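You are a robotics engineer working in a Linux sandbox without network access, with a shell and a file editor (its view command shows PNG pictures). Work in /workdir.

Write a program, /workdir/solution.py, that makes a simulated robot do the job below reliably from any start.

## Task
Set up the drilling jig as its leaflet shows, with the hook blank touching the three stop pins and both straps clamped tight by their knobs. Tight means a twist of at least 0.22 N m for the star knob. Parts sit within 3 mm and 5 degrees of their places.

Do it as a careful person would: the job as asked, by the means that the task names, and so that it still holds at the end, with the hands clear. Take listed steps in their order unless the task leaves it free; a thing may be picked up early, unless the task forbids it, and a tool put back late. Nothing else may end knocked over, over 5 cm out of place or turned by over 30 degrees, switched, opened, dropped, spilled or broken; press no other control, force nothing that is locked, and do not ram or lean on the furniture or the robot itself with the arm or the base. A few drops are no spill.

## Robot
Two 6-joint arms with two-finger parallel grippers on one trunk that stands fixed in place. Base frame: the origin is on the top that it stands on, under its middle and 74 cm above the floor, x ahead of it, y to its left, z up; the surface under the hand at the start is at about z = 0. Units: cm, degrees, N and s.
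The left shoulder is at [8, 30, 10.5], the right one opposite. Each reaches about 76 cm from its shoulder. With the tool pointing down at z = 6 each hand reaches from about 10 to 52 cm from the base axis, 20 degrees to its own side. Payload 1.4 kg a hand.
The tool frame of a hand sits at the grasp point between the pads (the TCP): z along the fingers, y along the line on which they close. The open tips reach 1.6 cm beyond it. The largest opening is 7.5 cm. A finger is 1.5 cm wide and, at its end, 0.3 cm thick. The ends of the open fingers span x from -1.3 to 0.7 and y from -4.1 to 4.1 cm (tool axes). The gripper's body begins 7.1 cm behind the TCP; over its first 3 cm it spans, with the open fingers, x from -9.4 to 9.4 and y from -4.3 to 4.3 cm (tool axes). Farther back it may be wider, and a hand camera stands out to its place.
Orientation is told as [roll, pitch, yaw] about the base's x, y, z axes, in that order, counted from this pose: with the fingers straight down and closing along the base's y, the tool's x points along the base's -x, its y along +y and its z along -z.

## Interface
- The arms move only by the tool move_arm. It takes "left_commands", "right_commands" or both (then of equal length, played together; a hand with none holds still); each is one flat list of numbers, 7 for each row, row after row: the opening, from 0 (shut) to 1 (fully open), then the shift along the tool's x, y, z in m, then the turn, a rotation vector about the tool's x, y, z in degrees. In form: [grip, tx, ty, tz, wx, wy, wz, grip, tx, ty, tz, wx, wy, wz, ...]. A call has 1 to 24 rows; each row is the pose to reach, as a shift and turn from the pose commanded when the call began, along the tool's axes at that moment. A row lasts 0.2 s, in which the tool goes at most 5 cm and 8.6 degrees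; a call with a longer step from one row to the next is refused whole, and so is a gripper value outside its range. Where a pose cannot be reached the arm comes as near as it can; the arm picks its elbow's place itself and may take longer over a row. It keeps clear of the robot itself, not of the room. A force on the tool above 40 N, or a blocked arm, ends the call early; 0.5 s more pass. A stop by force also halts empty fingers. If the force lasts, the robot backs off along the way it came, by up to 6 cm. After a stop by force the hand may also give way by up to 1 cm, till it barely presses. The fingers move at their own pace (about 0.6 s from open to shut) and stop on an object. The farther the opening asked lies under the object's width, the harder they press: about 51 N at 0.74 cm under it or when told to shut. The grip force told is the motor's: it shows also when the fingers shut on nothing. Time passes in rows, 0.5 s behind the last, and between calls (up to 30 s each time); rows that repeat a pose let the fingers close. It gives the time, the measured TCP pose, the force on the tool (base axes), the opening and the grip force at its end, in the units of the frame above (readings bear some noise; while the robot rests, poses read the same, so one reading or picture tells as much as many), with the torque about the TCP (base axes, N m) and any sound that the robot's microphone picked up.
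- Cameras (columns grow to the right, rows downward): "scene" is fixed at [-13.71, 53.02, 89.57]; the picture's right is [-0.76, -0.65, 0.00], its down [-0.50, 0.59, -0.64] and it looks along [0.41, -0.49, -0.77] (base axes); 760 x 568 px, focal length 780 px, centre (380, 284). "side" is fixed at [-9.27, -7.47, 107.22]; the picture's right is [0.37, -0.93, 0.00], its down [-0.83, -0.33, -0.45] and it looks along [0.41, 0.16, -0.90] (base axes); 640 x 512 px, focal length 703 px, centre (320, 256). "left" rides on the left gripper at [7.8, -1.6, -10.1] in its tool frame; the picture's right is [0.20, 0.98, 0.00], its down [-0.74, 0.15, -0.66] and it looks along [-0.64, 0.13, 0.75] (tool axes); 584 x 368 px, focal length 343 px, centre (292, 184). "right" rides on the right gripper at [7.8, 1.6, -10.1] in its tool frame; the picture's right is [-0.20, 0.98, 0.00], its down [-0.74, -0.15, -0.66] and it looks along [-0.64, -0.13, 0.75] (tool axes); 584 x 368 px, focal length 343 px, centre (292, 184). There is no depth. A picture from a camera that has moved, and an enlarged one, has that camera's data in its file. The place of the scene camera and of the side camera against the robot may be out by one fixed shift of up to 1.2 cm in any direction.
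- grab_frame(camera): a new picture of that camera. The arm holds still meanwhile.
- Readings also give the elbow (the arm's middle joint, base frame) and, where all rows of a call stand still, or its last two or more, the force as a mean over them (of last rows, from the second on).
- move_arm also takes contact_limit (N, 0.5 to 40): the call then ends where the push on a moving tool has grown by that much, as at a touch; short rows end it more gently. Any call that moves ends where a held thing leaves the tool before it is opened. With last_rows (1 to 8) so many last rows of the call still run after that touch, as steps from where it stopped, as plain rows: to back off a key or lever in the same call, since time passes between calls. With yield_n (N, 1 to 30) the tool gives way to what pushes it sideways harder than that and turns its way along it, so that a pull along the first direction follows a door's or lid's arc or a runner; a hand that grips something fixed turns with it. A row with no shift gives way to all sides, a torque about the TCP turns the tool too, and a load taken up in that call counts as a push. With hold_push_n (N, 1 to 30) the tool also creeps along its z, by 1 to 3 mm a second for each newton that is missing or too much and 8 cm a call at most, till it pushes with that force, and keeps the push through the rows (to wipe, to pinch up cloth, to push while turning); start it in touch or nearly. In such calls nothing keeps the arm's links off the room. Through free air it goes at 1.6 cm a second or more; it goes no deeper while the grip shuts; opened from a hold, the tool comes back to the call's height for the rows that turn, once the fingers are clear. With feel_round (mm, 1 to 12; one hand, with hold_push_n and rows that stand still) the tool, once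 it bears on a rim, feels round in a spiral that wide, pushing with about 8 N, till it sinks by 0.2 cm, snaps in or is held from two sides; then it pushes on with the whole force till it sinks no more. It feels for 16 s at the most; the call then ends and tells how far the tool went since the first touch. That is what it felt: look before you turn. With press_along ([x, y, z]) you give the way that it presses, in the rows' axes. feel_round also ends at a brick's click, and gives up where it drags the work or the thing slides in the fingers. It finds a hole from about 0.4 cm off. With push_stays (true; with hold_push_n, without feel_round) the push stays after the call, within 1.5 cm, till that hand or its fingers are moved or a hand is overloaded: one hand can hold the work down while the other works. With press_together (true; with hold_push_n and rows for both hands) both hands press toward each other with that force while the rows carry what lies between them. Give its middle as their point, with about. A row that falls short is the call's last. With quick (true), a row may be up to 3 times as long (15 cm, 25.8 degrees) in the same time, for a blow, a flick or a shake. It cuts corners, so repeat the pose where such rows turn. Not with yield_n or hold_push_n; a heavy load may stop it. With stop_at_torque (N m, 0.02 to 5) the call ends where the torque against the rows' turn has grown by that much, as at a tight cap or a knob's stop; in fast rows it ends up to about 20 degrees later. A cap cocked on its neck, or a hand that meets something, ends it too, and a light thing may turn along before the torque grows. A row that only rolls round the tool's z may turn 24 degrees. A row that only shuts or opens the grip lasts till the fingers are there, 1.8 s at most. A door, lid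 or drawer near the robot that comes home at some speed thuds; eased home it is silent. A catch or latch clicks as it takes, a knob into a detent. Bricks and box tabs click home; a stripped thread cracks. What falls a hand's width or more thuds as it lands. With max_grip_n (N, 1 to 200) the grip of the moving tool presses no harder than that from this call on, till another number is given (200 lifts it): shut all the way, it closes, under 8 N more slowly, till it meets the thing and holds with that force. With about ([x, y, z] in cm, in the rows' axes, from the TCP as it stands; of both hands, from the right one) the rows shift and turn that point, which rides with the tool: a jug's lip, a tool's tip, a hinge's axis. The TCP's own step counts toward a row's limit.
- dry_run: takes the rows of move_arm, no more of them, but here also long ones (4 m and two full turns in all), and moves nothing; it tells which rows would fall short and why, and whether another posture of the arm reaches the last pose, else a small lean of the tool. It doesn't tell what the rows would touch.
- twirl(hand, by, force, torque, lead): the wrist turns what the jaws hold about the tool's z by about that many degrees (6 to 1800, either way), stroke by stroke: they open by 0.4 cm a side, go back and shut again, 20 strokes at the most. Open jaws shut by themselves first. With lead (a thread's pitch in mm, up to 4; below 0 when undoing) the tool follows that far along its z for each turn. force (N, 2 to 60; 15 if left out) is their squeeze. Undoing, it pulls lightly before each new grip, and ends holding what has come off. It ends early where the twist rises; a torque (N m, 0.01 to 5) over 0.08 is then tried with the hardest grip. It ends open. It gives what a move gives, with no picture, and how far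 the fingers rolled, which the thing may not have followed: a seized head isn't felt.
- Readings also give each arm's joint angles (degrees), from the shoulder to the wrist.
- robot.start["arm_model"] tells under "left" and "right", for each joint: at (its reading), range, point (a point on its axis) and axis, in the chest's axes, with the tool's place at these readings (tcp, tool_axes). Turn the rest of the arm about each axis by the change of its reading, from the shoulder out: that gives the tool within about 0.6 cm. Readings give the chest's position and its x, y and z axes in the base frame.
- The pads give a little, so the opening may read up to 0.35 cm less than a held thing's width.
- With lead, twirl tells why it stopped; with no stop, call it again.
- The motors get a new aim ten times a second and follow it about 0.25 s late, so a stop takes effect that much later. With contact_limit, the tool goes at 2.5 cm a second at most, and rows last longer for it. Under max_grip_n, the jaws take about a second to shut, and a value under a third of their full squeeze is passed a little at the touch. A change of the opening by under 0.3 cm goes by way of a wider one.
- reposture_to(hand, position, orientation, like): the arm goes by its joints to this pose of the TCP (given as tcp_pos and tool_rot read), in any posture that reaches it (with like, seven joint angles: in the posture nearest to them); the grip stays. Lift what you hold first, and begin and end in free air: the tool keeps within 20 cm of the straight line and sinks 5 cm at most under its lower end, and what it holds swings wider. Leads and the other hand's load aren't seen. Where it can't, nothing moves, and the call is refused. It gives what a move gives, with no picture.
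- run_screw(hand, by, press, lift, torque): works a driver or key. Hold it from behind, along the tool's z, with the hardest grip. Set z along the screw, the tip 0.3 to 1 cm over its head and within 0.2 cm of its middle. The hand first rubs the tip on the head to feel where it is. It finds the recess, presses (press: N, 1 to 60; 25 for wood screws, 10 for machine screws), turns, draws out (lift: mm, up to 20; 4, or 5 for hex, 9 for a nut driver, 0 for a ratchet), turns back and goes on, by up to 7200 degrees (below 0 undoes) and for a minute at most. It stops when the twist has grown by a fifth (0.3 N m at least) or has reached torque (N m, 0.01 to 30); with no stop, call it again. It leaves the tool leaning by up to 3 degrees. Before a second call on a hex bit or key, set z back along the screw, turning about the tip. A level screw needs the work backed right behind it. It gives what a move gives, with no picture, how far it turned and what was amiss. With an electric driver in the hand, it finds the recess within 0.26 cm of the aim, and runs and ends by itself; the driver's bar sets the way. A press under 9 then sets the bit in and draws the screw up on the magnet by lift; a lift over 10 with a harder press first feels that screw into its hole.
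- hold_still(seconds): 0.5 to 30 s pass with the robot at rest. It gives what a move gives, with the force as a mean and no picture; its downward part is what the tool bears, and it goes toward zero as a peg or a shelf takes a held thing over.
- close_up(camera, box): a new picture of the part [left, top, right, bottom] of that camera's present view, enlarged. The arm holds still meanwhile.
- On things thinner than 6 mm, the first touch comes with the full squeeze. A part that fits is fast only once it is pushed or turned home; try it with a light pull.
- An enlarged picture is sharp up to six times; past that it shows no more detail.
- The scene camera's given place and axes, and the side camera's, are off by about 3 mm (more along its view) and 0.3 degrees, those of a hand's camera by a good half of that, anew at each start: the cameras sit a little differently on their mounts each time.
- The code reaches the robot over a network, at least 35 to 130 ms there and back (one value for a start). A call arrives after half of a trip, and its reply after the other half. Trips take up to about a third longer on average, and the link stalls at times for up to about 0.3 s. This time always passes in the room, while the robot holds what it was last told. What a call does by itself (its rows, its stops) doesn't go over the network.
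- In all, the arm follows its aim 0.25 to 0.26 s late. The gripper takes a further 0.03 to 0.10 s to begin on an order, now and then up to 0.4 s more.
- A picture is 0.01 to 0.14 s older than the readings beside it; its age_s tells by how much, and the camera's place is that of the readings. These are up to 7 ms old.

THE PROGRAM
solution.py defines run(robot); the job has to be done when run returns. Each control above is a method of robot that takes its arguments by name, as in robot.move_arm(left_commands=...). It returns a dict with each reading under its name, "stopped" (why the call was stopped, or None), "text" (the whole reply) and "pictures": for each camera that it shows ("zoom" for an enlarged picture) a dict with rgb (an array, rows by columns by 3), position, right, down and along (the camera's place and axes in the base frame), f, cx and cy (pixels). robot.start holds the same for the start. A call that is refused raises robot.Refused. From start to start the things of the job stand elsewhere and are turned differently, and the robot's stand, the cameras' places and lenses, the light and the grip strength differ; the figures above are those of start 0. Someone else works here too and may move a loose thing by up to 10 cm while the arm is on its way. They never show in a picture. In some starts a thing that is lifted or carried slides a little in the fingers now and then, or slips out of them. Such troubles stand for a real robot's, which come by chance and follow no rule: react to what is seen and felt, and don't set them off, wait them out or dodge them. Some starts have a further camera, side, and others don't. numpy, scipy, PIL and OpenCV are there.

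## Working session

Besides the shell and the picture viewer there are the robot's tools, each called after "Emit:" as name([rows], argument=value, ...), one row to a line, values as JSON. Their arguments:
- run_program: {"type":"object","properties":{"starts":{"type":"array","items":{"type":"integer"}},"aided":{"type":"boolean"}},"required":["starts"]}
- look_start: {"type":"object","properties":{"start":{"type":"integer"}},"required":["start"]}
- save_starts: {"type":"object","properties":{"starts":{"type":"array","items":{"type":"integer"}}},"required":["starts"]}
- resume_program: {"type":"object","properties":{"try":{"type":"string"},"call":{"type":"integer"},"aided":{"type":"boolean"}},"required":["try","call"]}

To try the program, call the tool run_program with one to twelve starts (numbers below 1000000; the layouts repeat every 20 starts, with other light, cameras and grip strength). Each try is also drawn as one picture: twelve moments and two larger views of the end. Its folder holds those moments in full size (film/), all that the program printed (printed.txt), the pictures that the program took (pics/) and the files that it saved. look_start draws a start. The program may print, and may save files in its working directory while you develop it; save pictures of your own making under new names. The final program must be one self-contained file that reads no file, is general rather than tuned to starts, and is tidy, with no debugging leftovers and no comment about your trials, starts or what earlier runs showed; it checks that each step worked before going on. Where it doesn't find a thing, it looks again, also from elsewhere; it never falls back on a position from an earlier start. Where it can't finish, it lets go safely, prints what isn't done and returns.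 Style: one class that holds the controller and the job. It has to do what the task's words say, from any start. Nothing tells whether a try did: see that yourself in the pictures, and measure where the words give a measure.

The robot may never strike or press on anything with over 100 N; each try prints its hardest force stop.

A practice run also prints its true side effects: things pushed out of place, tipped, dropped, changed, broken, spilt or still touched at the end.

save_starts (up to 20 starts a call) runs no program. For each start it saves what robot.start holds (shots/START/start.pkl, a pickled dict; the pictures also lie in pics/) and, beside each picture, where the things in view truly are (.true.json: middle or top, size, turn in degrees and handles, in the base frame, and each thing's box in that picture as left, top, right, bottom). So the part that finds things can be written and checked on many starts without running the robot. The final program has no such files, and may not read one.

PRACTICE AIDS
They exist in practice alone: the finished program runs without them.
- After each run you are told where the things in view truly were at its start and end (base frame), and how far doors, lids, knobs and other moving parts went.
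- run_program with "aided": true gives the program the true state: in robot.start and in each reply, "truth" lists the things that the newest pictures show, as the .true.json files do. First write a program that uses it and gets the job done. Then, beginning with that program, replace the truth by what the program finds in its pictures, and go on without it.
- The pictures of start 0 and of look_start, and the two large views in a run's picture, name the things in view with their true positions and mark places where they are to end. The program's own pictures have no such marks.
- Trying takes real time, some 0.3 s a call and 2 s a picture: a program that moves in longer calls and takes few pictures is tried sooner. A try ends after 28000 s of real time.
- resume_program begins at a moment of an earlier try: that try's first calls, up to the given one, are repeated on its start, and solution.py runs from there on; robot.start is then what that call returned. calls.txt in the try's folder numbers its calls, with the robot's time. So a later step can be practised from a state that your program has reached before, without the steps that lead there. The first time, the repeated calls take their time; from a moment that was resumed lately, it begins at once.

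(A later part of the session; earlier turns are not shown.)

Emit:
run_program(starts=[0,2], aided=true)

```text
start 0: the program ran to its end; ended at 97 s after 51 calls; force stops 0; side effects: none; picture: runs/005_start0/film.png
truly, at the start (base frame, cm): stop pin middle [26.0, 22.5, 3.5], turned -90.0 degrees; stop pin middle [26.0, 28.0, 3.5], turned -90.0 degrees; stop pin middle [26.0, 33.5, 3.5], turned -90.0 degrees; hook blank middle [34.5, 30.5, 2.2], turned -87.0 degrees; drilling template middle [44.5, 30.5, 2.5], turned -90.0 degrees; small drill bush middle [43.7, -13.4, 2.2], turned -9.0 degrees; large drill bush middle [17.8, 5.2, 1.0], turned -83.0 degrees; heel block middle [46.7, -20.4, 2.5], turned -56.0 degrees; clamp strap middle [31.8, -19.5, 2.7], turned 0.0 degrees; heel block middle [49.7, -30.7, 2.5], turned -140.0 degrees; clamp strap middle [38.6, -19.5, 2.7], turned 0.0 degrees; star knob middle [28.5, -31.5, 3.3], turned -90.0 degrees; star knob middle [37.5, -31.5, 3.3], turned -90.0 degrees; jig plate middle [34.7, 4.0, 4.4], turned -90.0 degrees; drilling jig project board middle [47.0, 4.0, 1.4], turned -90.0 degrees; drilling jig leaflet middle [63.2, 4.0, 14.5], turned -90.0 degrees
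truly, at the end (base frame, cm): stop pin middle [26.0, 22.5, 3.5], turned -90.0 degrees; stop pin middle [26.0, 28.0, 3.5], turned -90.0 degrees; stop pin middle [26.0, 33.5, 3.5], turned -90.0 degrees; hook blank middle [34.5, 30.5, 2.2], turned -87.0 degrees; drilling template middle [44.5, 30.5, 2.5], turned -90.0 degrees; small drill bush middle [43.7, -13.4, 2.2], turned -9.0 degrees; large drill bush middle [17.8, 5.2, 1.0], turned -83.0 degrees; heel block middle [46.7, -20.4, 2.5], turned -56.0 degrees; clamp strap middle [31.8, -19.5, 2.7], turned 0.0 degrees; heel block middle [49.7, -30.7, 2.5], turned -140.0 degrees; clamp strap middle [38.6, -19.5, 2.7], turned 0.0 degrees; star knob middle [28.5, -31.5, 3.3], turned -90.0 degrees; star knob middle [37.5, -31.5, 3.3], turned -90.0 degrees; jig plate middle [34.7, 4.0, 4.4], turned -90.0 degrees; drilling jig project board middle [47.0, 4.0, 1.4], turned -90.0 degrees; drilling jig leaflet middle [63.2, 4.0, 14.5], turned -90.0 degrees
k from t 62.6 [-0.27  0.14 -0.46] [0.3, 0.6, 0.0] F [-1.0, 0.7, -3.6] [35.2, 16.5, 0.0, 90.1, 74.0, 89.9, 35.2]
  dith2 t 65.8 [-0.02  0.01 -0.04] [0.0, 0.1, -0.1] F [0.2, 1.0, 0.8] [35.1, 16.5, 0.0, 89.1, 74.4, 89.9, 35.0]
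 back from t 67.2 [ 0.07  0.04 -0.4 ] [0.2, 0.4, -0.2] F [5.2, -3.5, 1.7] [35.0, 17.1, 0.0, 89.3, 74.1, 89.9, 34.8]
  dith3 t 70.4 [ 0.03 -0.03  0.05] [0.0, 0.1, 0.0] F [0.7, -0.4, 0.1] [35.1, 16.7, 0.0, 88.6, 74.7, 89.9, 35.1]
 back from t 71.8 [0.02 0.13 0.14] [-0.2, -0.1, 0.0] F [-2.7, 2.8, -2.6] [34.9, 16.2, 0.0, 89.1, 74.5, 89.9, 34.9]
  dith3 t 75.0 [-0.05  0.02 -0.02] [0.0, 0.2, -0.2] F [-1.1, 0.6, 0.6] [35.2, 16.6, 0.0, 89.0, 74.6, 89.9, 35.0]
 back from t 76.4 [-0.02 -0.01  0.25] [0.0, 0.1, -0.2] F [2.3, -0.5, 1.6] [35.2, 16.6, 0.0, 88.4, 75.1, 89.9, 35.0]
  dith3 t 79.6 [-0.14 -0.07  0.09] [0.0, 0.2, -0.2] F [-0.3, 0.2, 0.1] [35.4, 16.6, 0.0, 88.7, 74.8, 89.9, 35.1]
 back from t 81.0 [-0.14  0.04 -0.13] [0.1, 0.3, -0.1] F [-2.9, 1.5, -2.2] [35.2, 16.6, 0.0, 89.3, 74.4, 89.9, 35.1]
  dith3 t 84.2 [ 0.05 -0.05  0.06] [-0.2, -0.1, -0.1] F [-0.2, 0.0, 1.1] [35.2, 16.6, 0.0, 88.8, 74.4, 89.9, 35.1]
down t 85.0 [ 0.08 -0.1   0.17] [-0.2, -0.2, 0.0] F [3.0, -3.3, 2.4] [35.2, 16.5, 0.0, 89.7, 73.5, 89.9, 35.1]
down t 85.9 [-0.01 -0.03  0.14] [-0.1, -0.1, -0.1] F [1.6, -1.1, 0.6] [35.2, 16.6, 0.0, 90.9, 72.4, 89.9, 35.1]
down t 86.7 [ 0.04 -0.09  0.31] [-0.3, -0.2, -0.1] F [-0.3, -0.3, 1.4] [35.2, 16.6, 0.0, 91.6, 71.5, 89.9, 35.1]
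down t 87.5 [ 0.07 -0.07  0.25] [-0.3, -0.3, 0.0] F [0.0, -1.2, 1.3] [35.1, 16.6, 0.0, 92.9, 70.1, 89.9, 35.1]
down t 88.3 [-0.02 -0.04  0.21] [-0.3, -0.3, 0.0] F [1.4, -0.6, 1.5] [35.2, 16.6, 0.0, 94.2, 68.8, 89.9, 35.2]
down t 89.1 [ 0.07 -0.07  0.45] [-0.5, -0.5, 0.0] F [2.2, -1.2, 2.1] [35.2, 16.6, 0.0, 94.6, 68.1, 89.9, 35.1]
down t 89.8 [ 0.07 -0.12  0.46] [-0.5, -0.6, 0.0] F [0.7, -0.2, 1.7] [35.2, 16.7, 0.0, 95.7, 66.9, 89.9, 35.2]
down t 90.7 [ 0.05 -0.13  0.49] [-0.5, -0.6, -0.1] F [1.8, -1.3, 1.7] [35.3, 16.9, 0.0, 96.5, 65.9, 89.9, 35.2]
hold t 92.3 [ 0.05 -0.12  0.47] [-0.5, -0.5, -0.1] F [-0.2, -0.2, 1.7] [35.2, 16.9, 0.0, 96.5, 65.9, 89.9, 35.2]
hold t 93.9 [ 0.05 -0.12  0.46] [-0.5, -0.5, -0.1] F [-0.1, -0.5, 2.2] [35.2, 16.9, 0.0, 96.5, 65.9, 89.9, 35.2]
hold t 95.5 [ 0.04 -0.11  0.45] [-0.5, -0.5, -0.1] F [0.6, 0.1, 1.1] [35.2, 16.9, 0.0, 96.6, 65.9, 89.9, 35.2]
up t 96.5 [-0.06  0.06 -0.33] [0.2, 0.5, 0.0] F [-1.8, 0.2, -2.7] [35.1, 16.9, 0.0, 89.4, 74.3, 89.9, 35.1]
every row is in reach

start 2: the program ran to its end; ended at 96 s after 51 calls; force stops 0; side effects: none; picture: runs/005_start2/film.png
truly, at the start (base frame, cm): stop pin middle [26.0, 27.5, 3.5], turned -90.0 degrees; stop pin middle [26.0, 33.0, 3.5], turned -90.0 degrees; stop pin middle [26.0, 38.5, 3.5], turned -90.0 degrees; hook blank middle [32.7, 35.6, 2.2], turned 102.0 degrees; drilling template middle [44.5, 35.5, 2.5], turned -90.0 degrees; small drill bush middle [19.9, -8.2, 1.0], turned -31.0 degrees; large drill bush middle [16.5, -3.0, 1.0], turned 41.0 degrees; heel block middle [48.6, -32.5, 2.5], turned 121.0 degrees; clamp strap middle [31.8, -14.5, 2.7], turned 0.0 degrees; heel block middle [46.5, -18.1, 2.5], turned -128.0 degrees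; clamp strap middle [38.6, -14.5, 2.7], turned 0.0 degrees; star knob middle [28.5, -26.5, 3.3], turned -90.0 degrees; star knob middle [37.5, -26.5, 3.3], turned -90.0 degrees; jig plate middle [34.7, 9.0, 4.4], turned -90.0 degrees; drilling jig project board middle [47.0, 9.0, 1.4], turned -90.0 degrees; drilling jig leaflet middle [63.2, 9.0, 14.5], turned -90.0 degrees
truly, at the end (base frame, cm): stop pin middle [26.0, 27.5, 3.5], turned -90.0 degrees; stop pin middle [26.0, 33.0, 3.5], turned -90.0 degrees; stop pin middle [26.0, 38.5, 3.5], turned -90.0 degrees; hook blank middle [32.7, 35.6, 2.2], turned 102.0 degrees; drilling template middle [44.5, 35.5, 2.5], turned -90.0 degrees; small drill bush middle [19.9, -8.2, 1.0], turned -31.0 degrees; large drill bush middle [16.5, -3.0, 1.0], turned 41.0 degrees; heel block middle [48.6, -32.5, 2.5], turned 121.0 degrees; clamp strap middle [31.8, -14.5, 2.7], turned 0.0 degrees; heel block middle [46.5, -18.1, 2.5], turned -128.0 degrees; clamp strap middle [38.6, -14.5, 2.7], turned 0.0 degrees; star knob middle [28.5, -26.5, 3.3], turned -90.0 degrees; star knob middle [37.5, -26.5, 3.3], turned -90.0 degrees; jig plate middle [34.7, 9.0, 4.4], turned -90.0 degrees; drilling jig project board middle [47.0, 9.0, 1.4], turned -90.0 degrees; drilling jig leaflet middle [63.2, 9.0, 14.5], turned -90.0 degrees
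 0.0, 88.9, 74.5, 90.0, 35.1]
 back from t 61.9 [-0.02  0.03 -0.06] [0.0, 0.1, 0.0] F [-3.8, 3.5, -3.1] [35.1, 16.6, 0.0, 89.1, 74.5, 90.0, 35.1]
  dith2 t 65.1 [ 0.02 -0.02 -0.03] [0.0, 0.0, 0.2] F [-0.1, -0.8, 0.6] [35.1, 16.6, 0.0, 89.0, 74.4, 90.0, 35.3]
 back from t 66.5 [ 0.18  0.19 -0.08] [0.2, 0.4, 0.1] F [3.0, -1.3, 1.4] [34.7, 17.1, 0.0, 88.5, 74.8, 90.0, 34.8]
  dith3 t 69.7 [-0.06  0.1  -0.1 ] [0.2, 0.4, 0.2] F [-0.6, 0.6, -0.9] [35.0, 16.7, 0.0, 89.1, 74.6, 89.9, 35.2]
 back from t 71.2 [0.   0.12 0.14] [-0.1, -0.1, 0.1] F [2.3, 0.1, 1.6] [34.9, 16.2, 0.0, 89.1, 74.5, 90.0, 35.0]
  dith3 t 74.3 [-0.06  0.15 -0.03] [0.1, 0.2, 0.3] F [-0.2, -0.8, 0.3] [35.0, 16.4, 0.0, 89.3, 74.5, 90.0, 35.2]
 back from t 75.7 [ 0.09 -0.01  0.33] [-0.2, -0.2, 0.2] F [1.2, -0.6, 1.2] [35.1, 16.4, 0.0, 88.4, 74.9, 90.0, 35.3]
  dith3 t 78.9 [0.01 0.11 0.11] [0.0, 0.0, 0.0] F [-1.3, 1.0, -0.1] [35.0, 16.5, 0.0, 88.9, 74.7, 90.0, 34.9]
 back from t 80.3 [-0.07  0.12 -0.15] [0.1, 0.3, -0.1] F [-3.4, 2.3, -2.0] [35.1, 16.5, 0.0, 89.3, 74.4, 90.0, 35.0]
  dith3 t 83.5 [-0.08  0.13 -0.12] [0.2, 0.3, 0.2] F [-0.9, 1.1, -1.2] [35.0, 16.6, 0.0, 89.3, 74.5, 89.9, 35.2]
down t 84.3 [0.18 0.01 0.27] [-0.2, -0.2, 0.3] F [0.3, -1.2, 1.7] [34.9, 16.6, 0.0, 89.4, 73.7, 89.9, 35.2]
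down t 85.1 [0.12 0.01 0.3 ] [-0.2, -0.2, 0.3] F [1.0, 0.4, 1.2] [35.0, 16.6, 0.0, 90.5, 72.6, 89.9, 35.2]
down t 85.8 [ 0.16 -0.02  0.34] [-0.3, -0.3, 0.3] F [0.7, -0.6, 2.0] [35.0, 16.6, 0.0, 91.5, 71.5, 89.9, 35.2]
down t 86.6 [ 0.09 -0.06  0.4 ] [-0.3, -0.3, 0.2] F [0.2, 0.3, 2.1] [35.1, 16.6, 0.0, 92.5, 70.4, 89.9, 35.3]
down t 87.4 [ 0.15 -0.01  0.5 ] [-0.4, -0.4, 0.3] F [0.1, 0.4, 0.5] [35.0, 16.6, 0.0, 93.4, 69.5, 89.9, 35.3]
down t 88.2 [ 0.15 -0.03  0.53] [-0.4, -0.4, 0.3] F [0.3, -0.4, 1.4] [35.0, 16.7, 0.0, 94.3, 68.4, 89.9, 35.3]
down t 89.0 [0.1  0.03 0.48] [-0.4, -0.4, 0.3] F [-1.1, 0.2, 0.9] [35.0, 16.8, 0.0, 95.5, 67.2, 89.9, 35.3]
down t 89.8 [0.06 0.01 0.48] [-0.4, -0.4, 0.3] F [-1.2, 0.5, 0.5] [35.0, 16.9, 0.0, 96.6, 66.0, 89.9, 35.3]
hold t 91.3 [ 0.02 -0.02  0.43] [-0.3, -0.3, 0.2] F [-0.1, 1.4, 0.0] [35.1, 17.0, 0.0, 96.6, 66.0, 89.9, 35.3]
hold t 92.9 [0.03 0.   0.41] [-0.3, -0.3, 0.2] F [-0.3, 1.3, 0.4] [35.1, 17.0, 0.0, 96.6, 66.0, 89.9, 35.3]
hold t 94.5 [0.03 0.01 0.4 ] [-0.3, -0.3, 0.2] F [-0.8, 0.7, 2.1] [35.1, 17.0, 0.0, 96.6, 66.0, 89.9, 35.3]
up t 95.5 [-0.11  0.11 -0.38] [0.4, 0.7, 0.2] F [-1.0, 0.8, -1.8] [35.1, 16.9, 0.0, 89.4, 74.4, 89.9, 35.2]
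every row is in reach
```

```bash
cd /workdir; for d in $(ls -d runs/* | tail -2); do echo $d; cat $d/printed.txt | cut -c1-150; done
```

```text
runs/005_start0
go t 2.4 [-0.29  0.08  0.02] [-0.4, 0.6, -0.4] F [0.7, 0.7, -0.3] [35.0, 16.3, 0.0, 89.4, 74.7, 89.3, 34.6]
hold t 4.0 [-0.29  0.06  0.02] [-0.4, 0.6, -0.4] F [-1.6, 1.4, 0.2] [35.0, 16.3, 0.0, 89.3, 74.7, 89.3, 34.6]
hold t 5.6 [-0.29  0.06  0.02] [-0.4, 0.6, -0.4] F [-1.1, 1.5, 0.4] [35.0, 16.3, 0.0, 89.3, 74.7, 89.3, 34.6]
hold t 7.2 [-0.29  0.06  0.03] [-0.4, 0.6, -0.4] F [-1.7, 1.8, 0.0] [35.0, 16.3, 0.0, 89.3, 74.7, 89.3, 34.6]
hold t 8.8 [-0.28  0.06  0.03] [-0.4, 0.6, -0.4] F [-1.3, 0.6, -0.6] [35.0, 16.3, 0.0, 89.3, 74.7, 89.3, 34.6]
hold t 10.4 [-0.28  0.05  0.03] [-0.4, 0.6, -0.4] F [-1.9, 1.2, -1.5] [35.0, 16.3, 0.0, 89.3, 74.7, 89.3, 34.6]
 back from t 11.8 [ 0.08 -0.01 -0.09] [-0.3, 0.8, -0.3] F [4.5, -2.4, 1.7] [34.8, 17.2, 0.0, 88.5, 74.8, 89.3, 34.5]
  dith0 t 15.0 [-0.16 -0.11 -0.13] [-0.4, 0.6, -0.3] F [0.8, -0.8, 0.2] [35.2, 16.7, 0.0, 89.2, 74.4, 89.3, 34.9]
 back from t 16.4 [-0.18  0.03 -0.04] [-0.6, 0.3, -0.3] F [-3.8, 3.4, -2.2] [35.0, 16.1, 0.0, 89.6, 74.1, 89.3, 34.6]
  dith0 t 19.6 [-0.14 -0.01 -0.12] [-0.4, 0.6, -0.3] F [-1.1, 1.5, -0.7] [35.0, 16.6, 0.0, 89.2, 74.4, 89.3, 34.7]
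 back from t 21.0 [-0.08 -0.25  0.28] [-0.6, 0.3, -0.3] F [1.8, -1.0, 1.6] [35.3, 16.6, 0.0, 88.3, 75.0, 89.3, 35.0]
  dith0 t 24.2 [-0.12 -0.08  0.01] [-0.5, 0.5, -0.2] F [-2.3, 2.6, -1.3] [35.1, 16.6, 0.0, 89.0, 74.5, 89.3, 34.9]
 back from t 25.6 [-0.08 -0.06 -0.26] [-0.4, 0.7, -0.2] F [-1.8, 1.4, -1.8] [35.0, 16.8, 0.0, 89.4, 74.1, 89.3, 34.9]
  dith0 t 28.8 [-0.18  0.   -0.21] [-0.3, 0.8, -0.4] F [-0.1, -0.2, -0.3] [35.1, 16.8, 0.0, 89.3, 74.4, 89.3, 34.7]
 back from t 30.2 [-0.1   0.   -0.23] [-0.1, 0.6, -0.2] F [4.3, -2.8, 0.9] [35.1, 16.8, 0.0, 89.3, 74.3, 89.6, 34.8]
  dith1 t 33.5 [-0.15 -0.01 -0.1 ] [-0.1, 0.4, -0.2] F [-1.0, 1.1, -0.7] [35.2, 16.6, 0.0, 89.2, 74.4, 89.7, 35.0]
 back from t 34.9 [-0.03 -0.04  0.12] [-0.4, -0.2, -0.4] F [-2.9, 1.9, -1.0] [35.2, 16.2, 0.0, 89.1, 74.3, 89.7, 34.8]
  dith1 t 38.1 [-0.07 -0.02  0.15] [-0.2, 0.1, 0.0] F [-1.5, 0.8, -0.7] [35.1, 16.4, 0.0, 88.9, 74.6, 89.7, 35.1]
 back from t 39.5 [ 0.   -0.04  0.1 ] [-0.3, -0.1, 0.1] F [1.4, -1.2, 1.1] [35.1, 16.4, 0.0, 89.0, 74.4, 89.8, 35.2]
  dith1 t 42.7 [0.06 0.03 0.09] [-0.2, 0.1, -0.1] F [0.2, 0.0, 0.4] [35.0, 16.6, 0.0, 88.8, 74.6, 89.8, 34.9]
 back from t 44.1 [-0.03  0.09 -0.21] [0.0, 0.4, -0.1] F [-5.0, 3.5, -3.3] [35.0, 16.7, 0.0, 89.3, 74.3, 89.8, 35.0]
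  dith1 t 47.3 [-0.07  0.03 -0.01] [0.0, 0.3, -0.2] F [0.1, 0.5, 0.3] [35.1, 16.7, 0.0, 88.9, 74.7, 89.8, 34.9]
 back from t 48.7 [ 0.16  0.04 -0.1 ] [0.3, 0.7, -0.2] F [3.1, -3.1, 1.3] [34.9, 17.5, 0.0, 88.2, 75.1, 89.8, 34.7]
  dith2 t 51.9 [-0.09  0.06 -0.29] [0.3, 0.6, 0.1] F [0.1, -0.9, 0.5] [35.1, 17.0, 0.0, 89.2, 74.5, 89.9, 35.3]
 back from t 53.3 [-0.1   0.27  0.  ] [-0.3, -0.2, 0.1] F [-1.9, 1.5, -1.0] [34.8, 15.7, 0.0, 90.0, 73.9, 89.9, 34.9]
  dith2 t 56.5 [ 0.   -0.04 -0.05] [-0.1, -0.1, 0.1] F [0.9, 0.6, -0.3] [35.1, 16.4, 0.0, 89.2, 74.2, 89.9, 35.3]
 back from t 57.9 [ 0.03 -0.03  0.05] [-0.2, -0.1, 0.2] F [4.1, -3.7, 2.0] [35.1, 16.4, 0.0, 89.0, 74.4, 89.9, 35.3]
  dith2 t 61.1 [-0.09  0.02 -0.04] [0.1, 0.2, 0.0] F [0.1, 0.3, -0.9] [35.2, 16.6, 0.0, 89.1, 74.6, 89.9, 35.2]
 back from t 62.6 [-0.27  0.14 -0.46] [0.3, 0.6, 0.0] F [-1.0, 0.7, -3.6] [35.2, 16.5, 0.0, 90.1, 74.0, 89.9, 35.2]
  dith2 t 65.8 [-0.02  0.01 -0.04] [0.0, 0.1, -0.1] F [0.2, 1.0, 0.8] [35.1, 16.5, 0.0, 89.1, 74.4, 89.9, 35.0]
 back from t 67.2 [ 0.07  0.04 -0.4 ] [0.2, 0.4, -0.2] F [5.2, -3.5, 1.7] [35.0, 17.1, 0.0, 89.3, 74.1, 89.9, 34.8]
  dith3 t 70.4 [ 0.03 -0.03  0.05] [0.0, 0.1, 0.0] F [0.7, -0.4, 0.1] [35.1, 16.7, 0.0, 88.6, 74.7, 89.9, 35.1]
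 back from t 71.8 [0.02 0.13 0.14] [-0.2, -0.1, 0.0] F [-2.7, 2.8, -2.6] [34.9, 16.2, 0.0, 89.1, 74.5, 89.9, 34.9]
  dith3 t 75.0 [-0.05  0.02 -0.02] [0.0, 0.2, -0.2] F [-1.1, 0.6, 0.6] [35.2, 16.6, 0.0, 89.0, 74.6, 89.9, 35.0]
 back from t 76.4 [-0.02 -0.01  0.25] [0.0, 0.1, -0.2] F [2.3, -0.5, 1.6] [35.2, 16.6, 0.0, 88.4, 75.1, 89.9, 35.0]
  dith3 t 79.6 [-0.14 -0.07  0.09] [0.0, 0.2, -0.2] F [-0.3, 0.2, 0.1] [35.4, 16.6, 0.0, 88.7, 74.8, 89.9, 35.1]
 back from t 81.0 [-0.14  0.04 -0.13] [0.1, 0.3, -0.1] F [-2.9, 1.5, -2.2] [35.2, 16.6, 0.0, 89.3, 74.4, 89.9, 35.1]
  dith3 t 84.2 [ 0.05 -0.05  0.06] [-0.2, -0.1, -0.1] F [-0.2, 0.0, 1.1] [35.2, 16.6, 0.0, 88.8, 74.4, 89.9, 35.1]
down t 85.0 [ 0.08 -0.1   0.17] [-0.2, -0.2, 0.0] F [3.0, -3.3, 2.4] [35.2, 16.5, 0.0, 89.7, 73.5, 89.9, 35.1]
down t 85.9 [-0.01 -0.03  0.14] [-0.1, -0.1, -0.1] F [1.6, -1.1, 0.6] [35.2, 16.6, 0.0, 90.9, 72.4, 89.9, 35.1]
down t 86.7 [ 0.04 -0.09  0.31] [-0.3, -0.2, -0.1] F [-0.3, -0.3, 1.4] [35.2, 16.6, 0.0, 91.6, 71.5, 89.9, 35.1]
down t 87.5 [ 0.07 -0.07  0.25] [-0.3, -0.3, 0.0] F [0.0, -1.2, 1.3] [35.1, 16.6, 0.0, 92.9, 70.1, 89.9, 35.1]
down t 88.3 [-0.02 -0.04  0.21] [-0.3, -0.3, 0.0] F [1.4, -0.6, 1.5] [35.2, 16.6, 0.0, 94.2, 68.8, 89.9, 35.2]
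down t 89.1 [ 0.07 -0.07  0.45] [-0.5, -0.5, 0.0] F [2.2, -1.2, 2.1] [35.2, 16.6, 0.0, 94.6, 68.1, 89.9, 35.1]
down t 89.8 [ 0.07 -0.12  0.46] [-0.5, -0.6, 0.0] F [0.7, -0.2, 1.7] [35.2, 16.7, 0.0, 95.7, 66.9, 89.9, 35.2]
down t 90.7 [ 0.05 -0.13  0.49] [-0.5, -0.6, -0.1] F [1.8, -1.3, 1.7] [35.3, 16.9, 0.0, 96.5, 65.9, 89.9, 35.2]
hold t 92.3 [ 0.05 -0.12  0.47] [-0.5, -0.5, -0.1] F [-0.2, -0.2, 1.7] [35.2, 16.9, 0.0, 96.5, 65.9, 89.9, 35.2]
hold t 93.9 [ 0.05 -0.12  0.46] [-0.5, -0.5, -0.1] F [-0.1, -0.5, 2.2] [35.2, 16.9, 0.0, 96.5, 65.9, 89.9, 35.2]
hold t 95.5 [ 0.04 -0.11  0.45] [-0.5, -0.5, -0.1] F [0.6, 0.1, 1.1] [35.2, 16.9, 0.0, 96.6, 65.9, 89.9, 35.2]
up t 96.5 [-0.06  0.06 -0.33] [0.2, 0.5, 0.0] F [-1.8, 0.2, -2.7] [35.1, 16.9, 0.0, 89.4, 74.3, 89.9, 35.1]
every row is in reach
runs/005_start2
go t 2.4 [-0.26  0.03 -0.08] [0.2, 0.6, -0.1] F [-2.6, 2.3, -2.4] [35.3, 16.6, 0.0, 89.2, 74.8, 89.8, 35.2]
hold t 4.0 [-0.26  0.   -0.06] [0.1, 0.6, -0.1] F [-1.1, 1.6, -1.7] [35.3, 16.6, 0.0, 89.2, 74.8, 89.8, 35.2]
hold t 5.5 [-0.25  0.   -0.06] [0.1, 0.6, -0.1] F [-1.1, 2.2, -1.7] [35.3, 16.6, 0.0, 89.2, 74.8, 89.8, 35.2]
hold t 7.1 [-0.25 -0.01 -0.05] [0.1, 0.5, -0.1] F [-1.6, 1.0, -1.0] [35.3, 16.6, 0.0, 89.2, 74.8, 89.8, 35.2]
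hold t 8.7 [-0.25 -0.02 -0.04] [0.1, 0.5, -0.1] F [-0.7, 1.8, -1.0] [35.3, 16.6, 0.0, 89.2, 74.8, 89.8, 35.2]
hold t 10.3 [-0.24 -0.02 -0.04] [0.1, 0.5, -0.1] F [-1.7, 1.7, -1.7] [35.3, 16.6, 0.0, 89.1, 74.8, 89.8, 35.2]
 back from t 11.7 [ 0.06  0.06 -0.21] [0.2, 0.7, 0.0] F [5.4, -2.4, 1.4] [34.9, 17.3, 0.0, 88.7, 74.8, 89.8, 34.9]
  dith0 t 14.8 [-0.1  -0.01 -0.02] [0.0, 0.4, 0.1] F [0.7, 0.8, 0.2] [35.1, 16.7, 0.0, 89.0, 74.7, 89.8, 35.2]
 back from t 16.2 [-0.13  0.15  0.09] [-0.3, 0.0, -0.1] F [-2.3, 2.6, -0.8] [35.0, 16.0, 0.0, 89.5, 74.3, 89.8, 34.9]
  dith0 t 19.4 [-0.06 -0.03 -0.16] [0.0, 0.5, 0.0] F [-1.6, 1.1, -1.9] [35.2, 16.9, 0.0, 89.0, 74.5, 89.8, 35.1]
 back from t 20.8 [ 0.   -0.1   0.09] [-0.1, 0.2, -0.1] F [3.0, -1.6, 2.0] [35.2, 16.8, 0.0, 88.5, 74.8, 89.8, 35.1]
  dith0 t 24.0 [-0.07 -0.04 -0.14] [0.0, 0.4, -0.1] F [0.6, -0.6, 0.2] [35.2, 16.8, 0.0, 89.0, 74.5, 89.8, 35.1]
 back from t 25.4 [-0.12  0.05 -0.32] [0.1, 0.6, 0.0] F [-1.3, 0.8, -2.0] [35.1, 16.8, 0.0, 89.5, 74.3, 89.8, 35.1]
  dith0 t 28.6 [-0.04 -0.09 -0.08] [-0.1, 0.3, -0.1] F [0.9, -0.2, -0.3] [35.2, 16.8, 0.0, 88.9, 74.5, 89.8, 35.2]
 back from t 29.9 [ 0.21  0.05 -0.22] [0.2, 0.7, 0.0] F [4.2, -2.2, 1.9] [34.8, 17.5, 0.0, 88.4, 74.8, 89.8, 34.8]
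  dith1 t 33.1 [ 0.   -0.01 -0.22] [0.0, 0.4, 0.0] F [2.2, -0.4, -0.4] [35.0, 16.9, 0.0, 89.0, 74.4, 89.8, 35.0]
 back from t 34.5 [-0.01  0.15  0.08] [-0.3, -0.1, -0.1] F [-4.4, 3.7, -2.4] [34.9, 16.0, 0.0, 89.4, 74.3, 89.8, 34.8]
  dith1 t 37.7 [0.02 0.1  0.04] [-0.2, 0.2, 0.0] F [-1.1, 1.8, 0.5] [34.9, 16.5, 0.0, 89.0, 74.6, 89.7, 34.9]
 back from t 39.1 [ 0.08 -0.09  0.36] [-0.4, -0.1, -0.1] F [1.4, 0.4, 1.4] [35.1, 16.5, 0.0, 88.2, 74.9, 89.8, 35.0]
  dith1 t 42.2 [-0.05  0.07 -0.01] [0.0, 0.2, 0.1] F [-0.6, 0.4, 0.4] [35.1, 16.5, 0.0, 89.1, 74.6, 89.9, 35.1]
 back from t 43.6 [-0.01  0.14 -0.03] [0.0, 0.2, 0.2] F [-2.0, 2.2, -0.8] [34.9, 16.5, 0.0, 89.1, 74.5, 89.9, 35.1]
  dith1 t 46.8 [0.05 0.01 0.  ] [-0.1, 0.0, 0.1] F [-1.3, 0.6, -0.8] [35.1, 16.6, 0.0, 88.9, 74.4, 89.9, 35.2]
 back from t 48.2 [ 0.15  0.1  -0.13] [0.2, 0.4, 0.1] F [5.0, -3.5, 2.1] [34.9, 17.1, 0.0, 88.6, 74.7, 89.9, 34.9]
  dith2 t 51.4 [-0.08  0.13 -0.15] [0.3, 0.5, 0.1] F [2.5, -0.8, 0.2] [35.0, 16.8, 0.0, 89.1, 74.6, 89.9, 35.1]
 back from t 52.8 [-0.01  0.22  0.14] [-0.1, 0.0, 0.2] F [-4.5, 3.1, -1.2] [34.8, 16.2, 0.0, 89.1, 74.6, 90.0, 35.0]
  dith2 t 56.0 [-0.02  0.09  0.11] [0.0, 0.0, 0.0] F [-2.0, 1.3, 0.4] [35.0, 16.4, 0.0, 88.9, 74.7, 90.0, 35.0]
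 back from t 57.3 [ 0.09 -0.01  0.43] [-0.2, -0.3, 0.0] F [1.3, -0.9, 1.6] [35.0, 16.4, 0.0, 88.1, 75.2, 90.0, 35.0]
  dith2 t 60.5 [0.04 0.   0.03] [-0.1, 0.0, 0.0] F [0.9, -0.5, 1.4] [35.1, 16.6, 0.0, 88.9, 74.5, 90.0, 35.1]
 back from t 61.9 [-0.02  0.03 -0.06] [0.0, 0.1, 0.0] F [-3.8, 3.5, -3.1] [35.1, 16.6, 0.0, 89.1, 74.5, 90.0, 35.1]
  dith2 t 65.1 [ 0.02 -0.02 -0.03] [0.0, 0.0, 0.2] F [-0.1, -0.8, 0.6] [35.1, 16.6, 0.0, 89.0, 74.4, 90.0, 35.3]
 back from t 66.5 [ 0.18  0.19 -0.08] [0.2, 0.4, 0.1] F [3.0, -1.3, 1.4] [34.7, 17.1, 0.0, 88.5, 74.8, 90.0, 34.8]
  dith3 t 69.7 [-0.06  0.1  -0.1 ] [0.2, 0.4, 0.2] F [-0.6, 0.6, -0.9] [35.0, 16.7, 0.0, 89.1, 74.6, 89.9, 35.2]
 back from t 71.2 [0.   0.12 0.14] [-0.1, -0.1, 0.1] F [2.3, 0.1, 1.6] [34.9, 16.2, 0.0, 89.1, 74.5, 90.0, 35.0]
  dith3 t 74.3 [-0.06  0.15 -0.03] [0.1, 0.2, 0.3] F [-0.2, -0.8, 0.3] [35.0, 16.4, 0.0, 89.3, 74.5, 90.0, 35.2]
 back from t 75.7 [ 0.09 -0.01  0.33] [-0.2, -0.2, 0.2] F [1.2, -0.6, 1.2] [35.1, 16.4, 0.0, 88.4, 74.9, 90.0, 35.3]
  dith3 t 78.9 [0.01 0.11 0.11] [0.0, 0.0, 0.0] F [-1.3, 1.0, -0.1] [35.0, 16.5, 0.0, 88.9, 74.7, 90.0, 34.9]
 back from t 80.3 [-0.07  0.12 -0.15] [0.1, 0.3, -0.1] F [-3.4, 2.3, -2.0] [35.1, 16.5, 0.0, 89.3, 74.4, 90.0, 35.0]
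  dith3 t 83.5 [-0.08  0.13 -0.12] [0.2, 0.3, 0.2] F [-0.9, 1.1, -1.2] [35.0, 16.6, 0.0, 89.3, 74.5, 89.9, 35.2]
down t 84.3 [0.18 0.01 0.27] [-0.2, -0.2, 0.3] F [0.3, -1.2, 1.7] [34.9, 16.6, 0.0, 89.4, 73.7, 89.9, 35.2]
down t 85.1 [0.12 0.01 0.3 ] [-0.2, -0.2, 0.3] F [1.0, 0.4, 1.2] [35.0, 16.6, 0.0, 90.5, 72.6, 89.9, 35.2]
down t 85.8 [ 0.16 -0.02  0.34] [-0.3, -0.3, 0.3] F [0.7, -0.6, 2.0] [35.0, 16.6, 0.0, 91.5, 71.5, 89.9, 35.2]
down t 86.6 [ 0.09 -0.06  0.4 ] [-0.3, -0.3, 0.2] F [0.2, 0.3, 2.1] [35.1, 16.6, 0.0, 92.5, 70.4, 89.9, 35.3]
down t 87.4 [ 0.15 -0.01  0.5 ] [-0.4, -0.4, 0.3] F [0.1, 0.4, 0.5] [35.0, 16.6, 0.0, 93.4, 69.5, 89.9, 35.3]
down t 88.2 [ 0.15 -0.03  0.53] [-0.4, -0.4, 0.3] F [0.3, -0.4, 1.4] [35.0, 16.7, 0.0, 94.3, 68.4, 89.9, 35.3]
down t 89.0 [0.1  0.03 0.48] [-0.4, -0.4, 0.3] F [-1.1, 0.2, 0.9] [35.0, 16.8, 0.0, 95.5, 67.2, 89.9, 35.3]
down t 89.8 [0.06 0.01 0.48] [-0.4, -0.4, 0.3] F [-1.2, 0.5, 0.5] [35.0, 16.9, 0.0, 96.6, 66.0, 89.9, 35.3]
hold t 91.3 [ 0.02 -0.02  0.43] [-0.3, -0.3, 0.2] F [-0.1, 1.4, 0.0] [35.1, 17.0, 0.0, 96.6, 66.0, 89.9, 35.3]
hold t 92.9 [0.03 0.   0.41] [-0.3, -0.3, 0.2] F [-0.3, 1.3, 0.4] [35.1, 17.0, 0.0, 96.6, 66.0, 89.9, 35.3]
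hold t 94.5 [0.03 0.01 0.4 ] [-0.3, -0.3, 0.2] F [-0.8, 0.7, 2.1] [35.1, 17.0, 0.0, 96.6, 66.0, 89.9, 35.3]
up t 95.5 [-0.11  0.11 -0.38] [0.4, 0.7, 0.2] F [-1.0, 0.8, -1.8] [35.1, 16.9, 0.0, 89.4, 74.4, 89.9, 35.2]
every row is in reach
```

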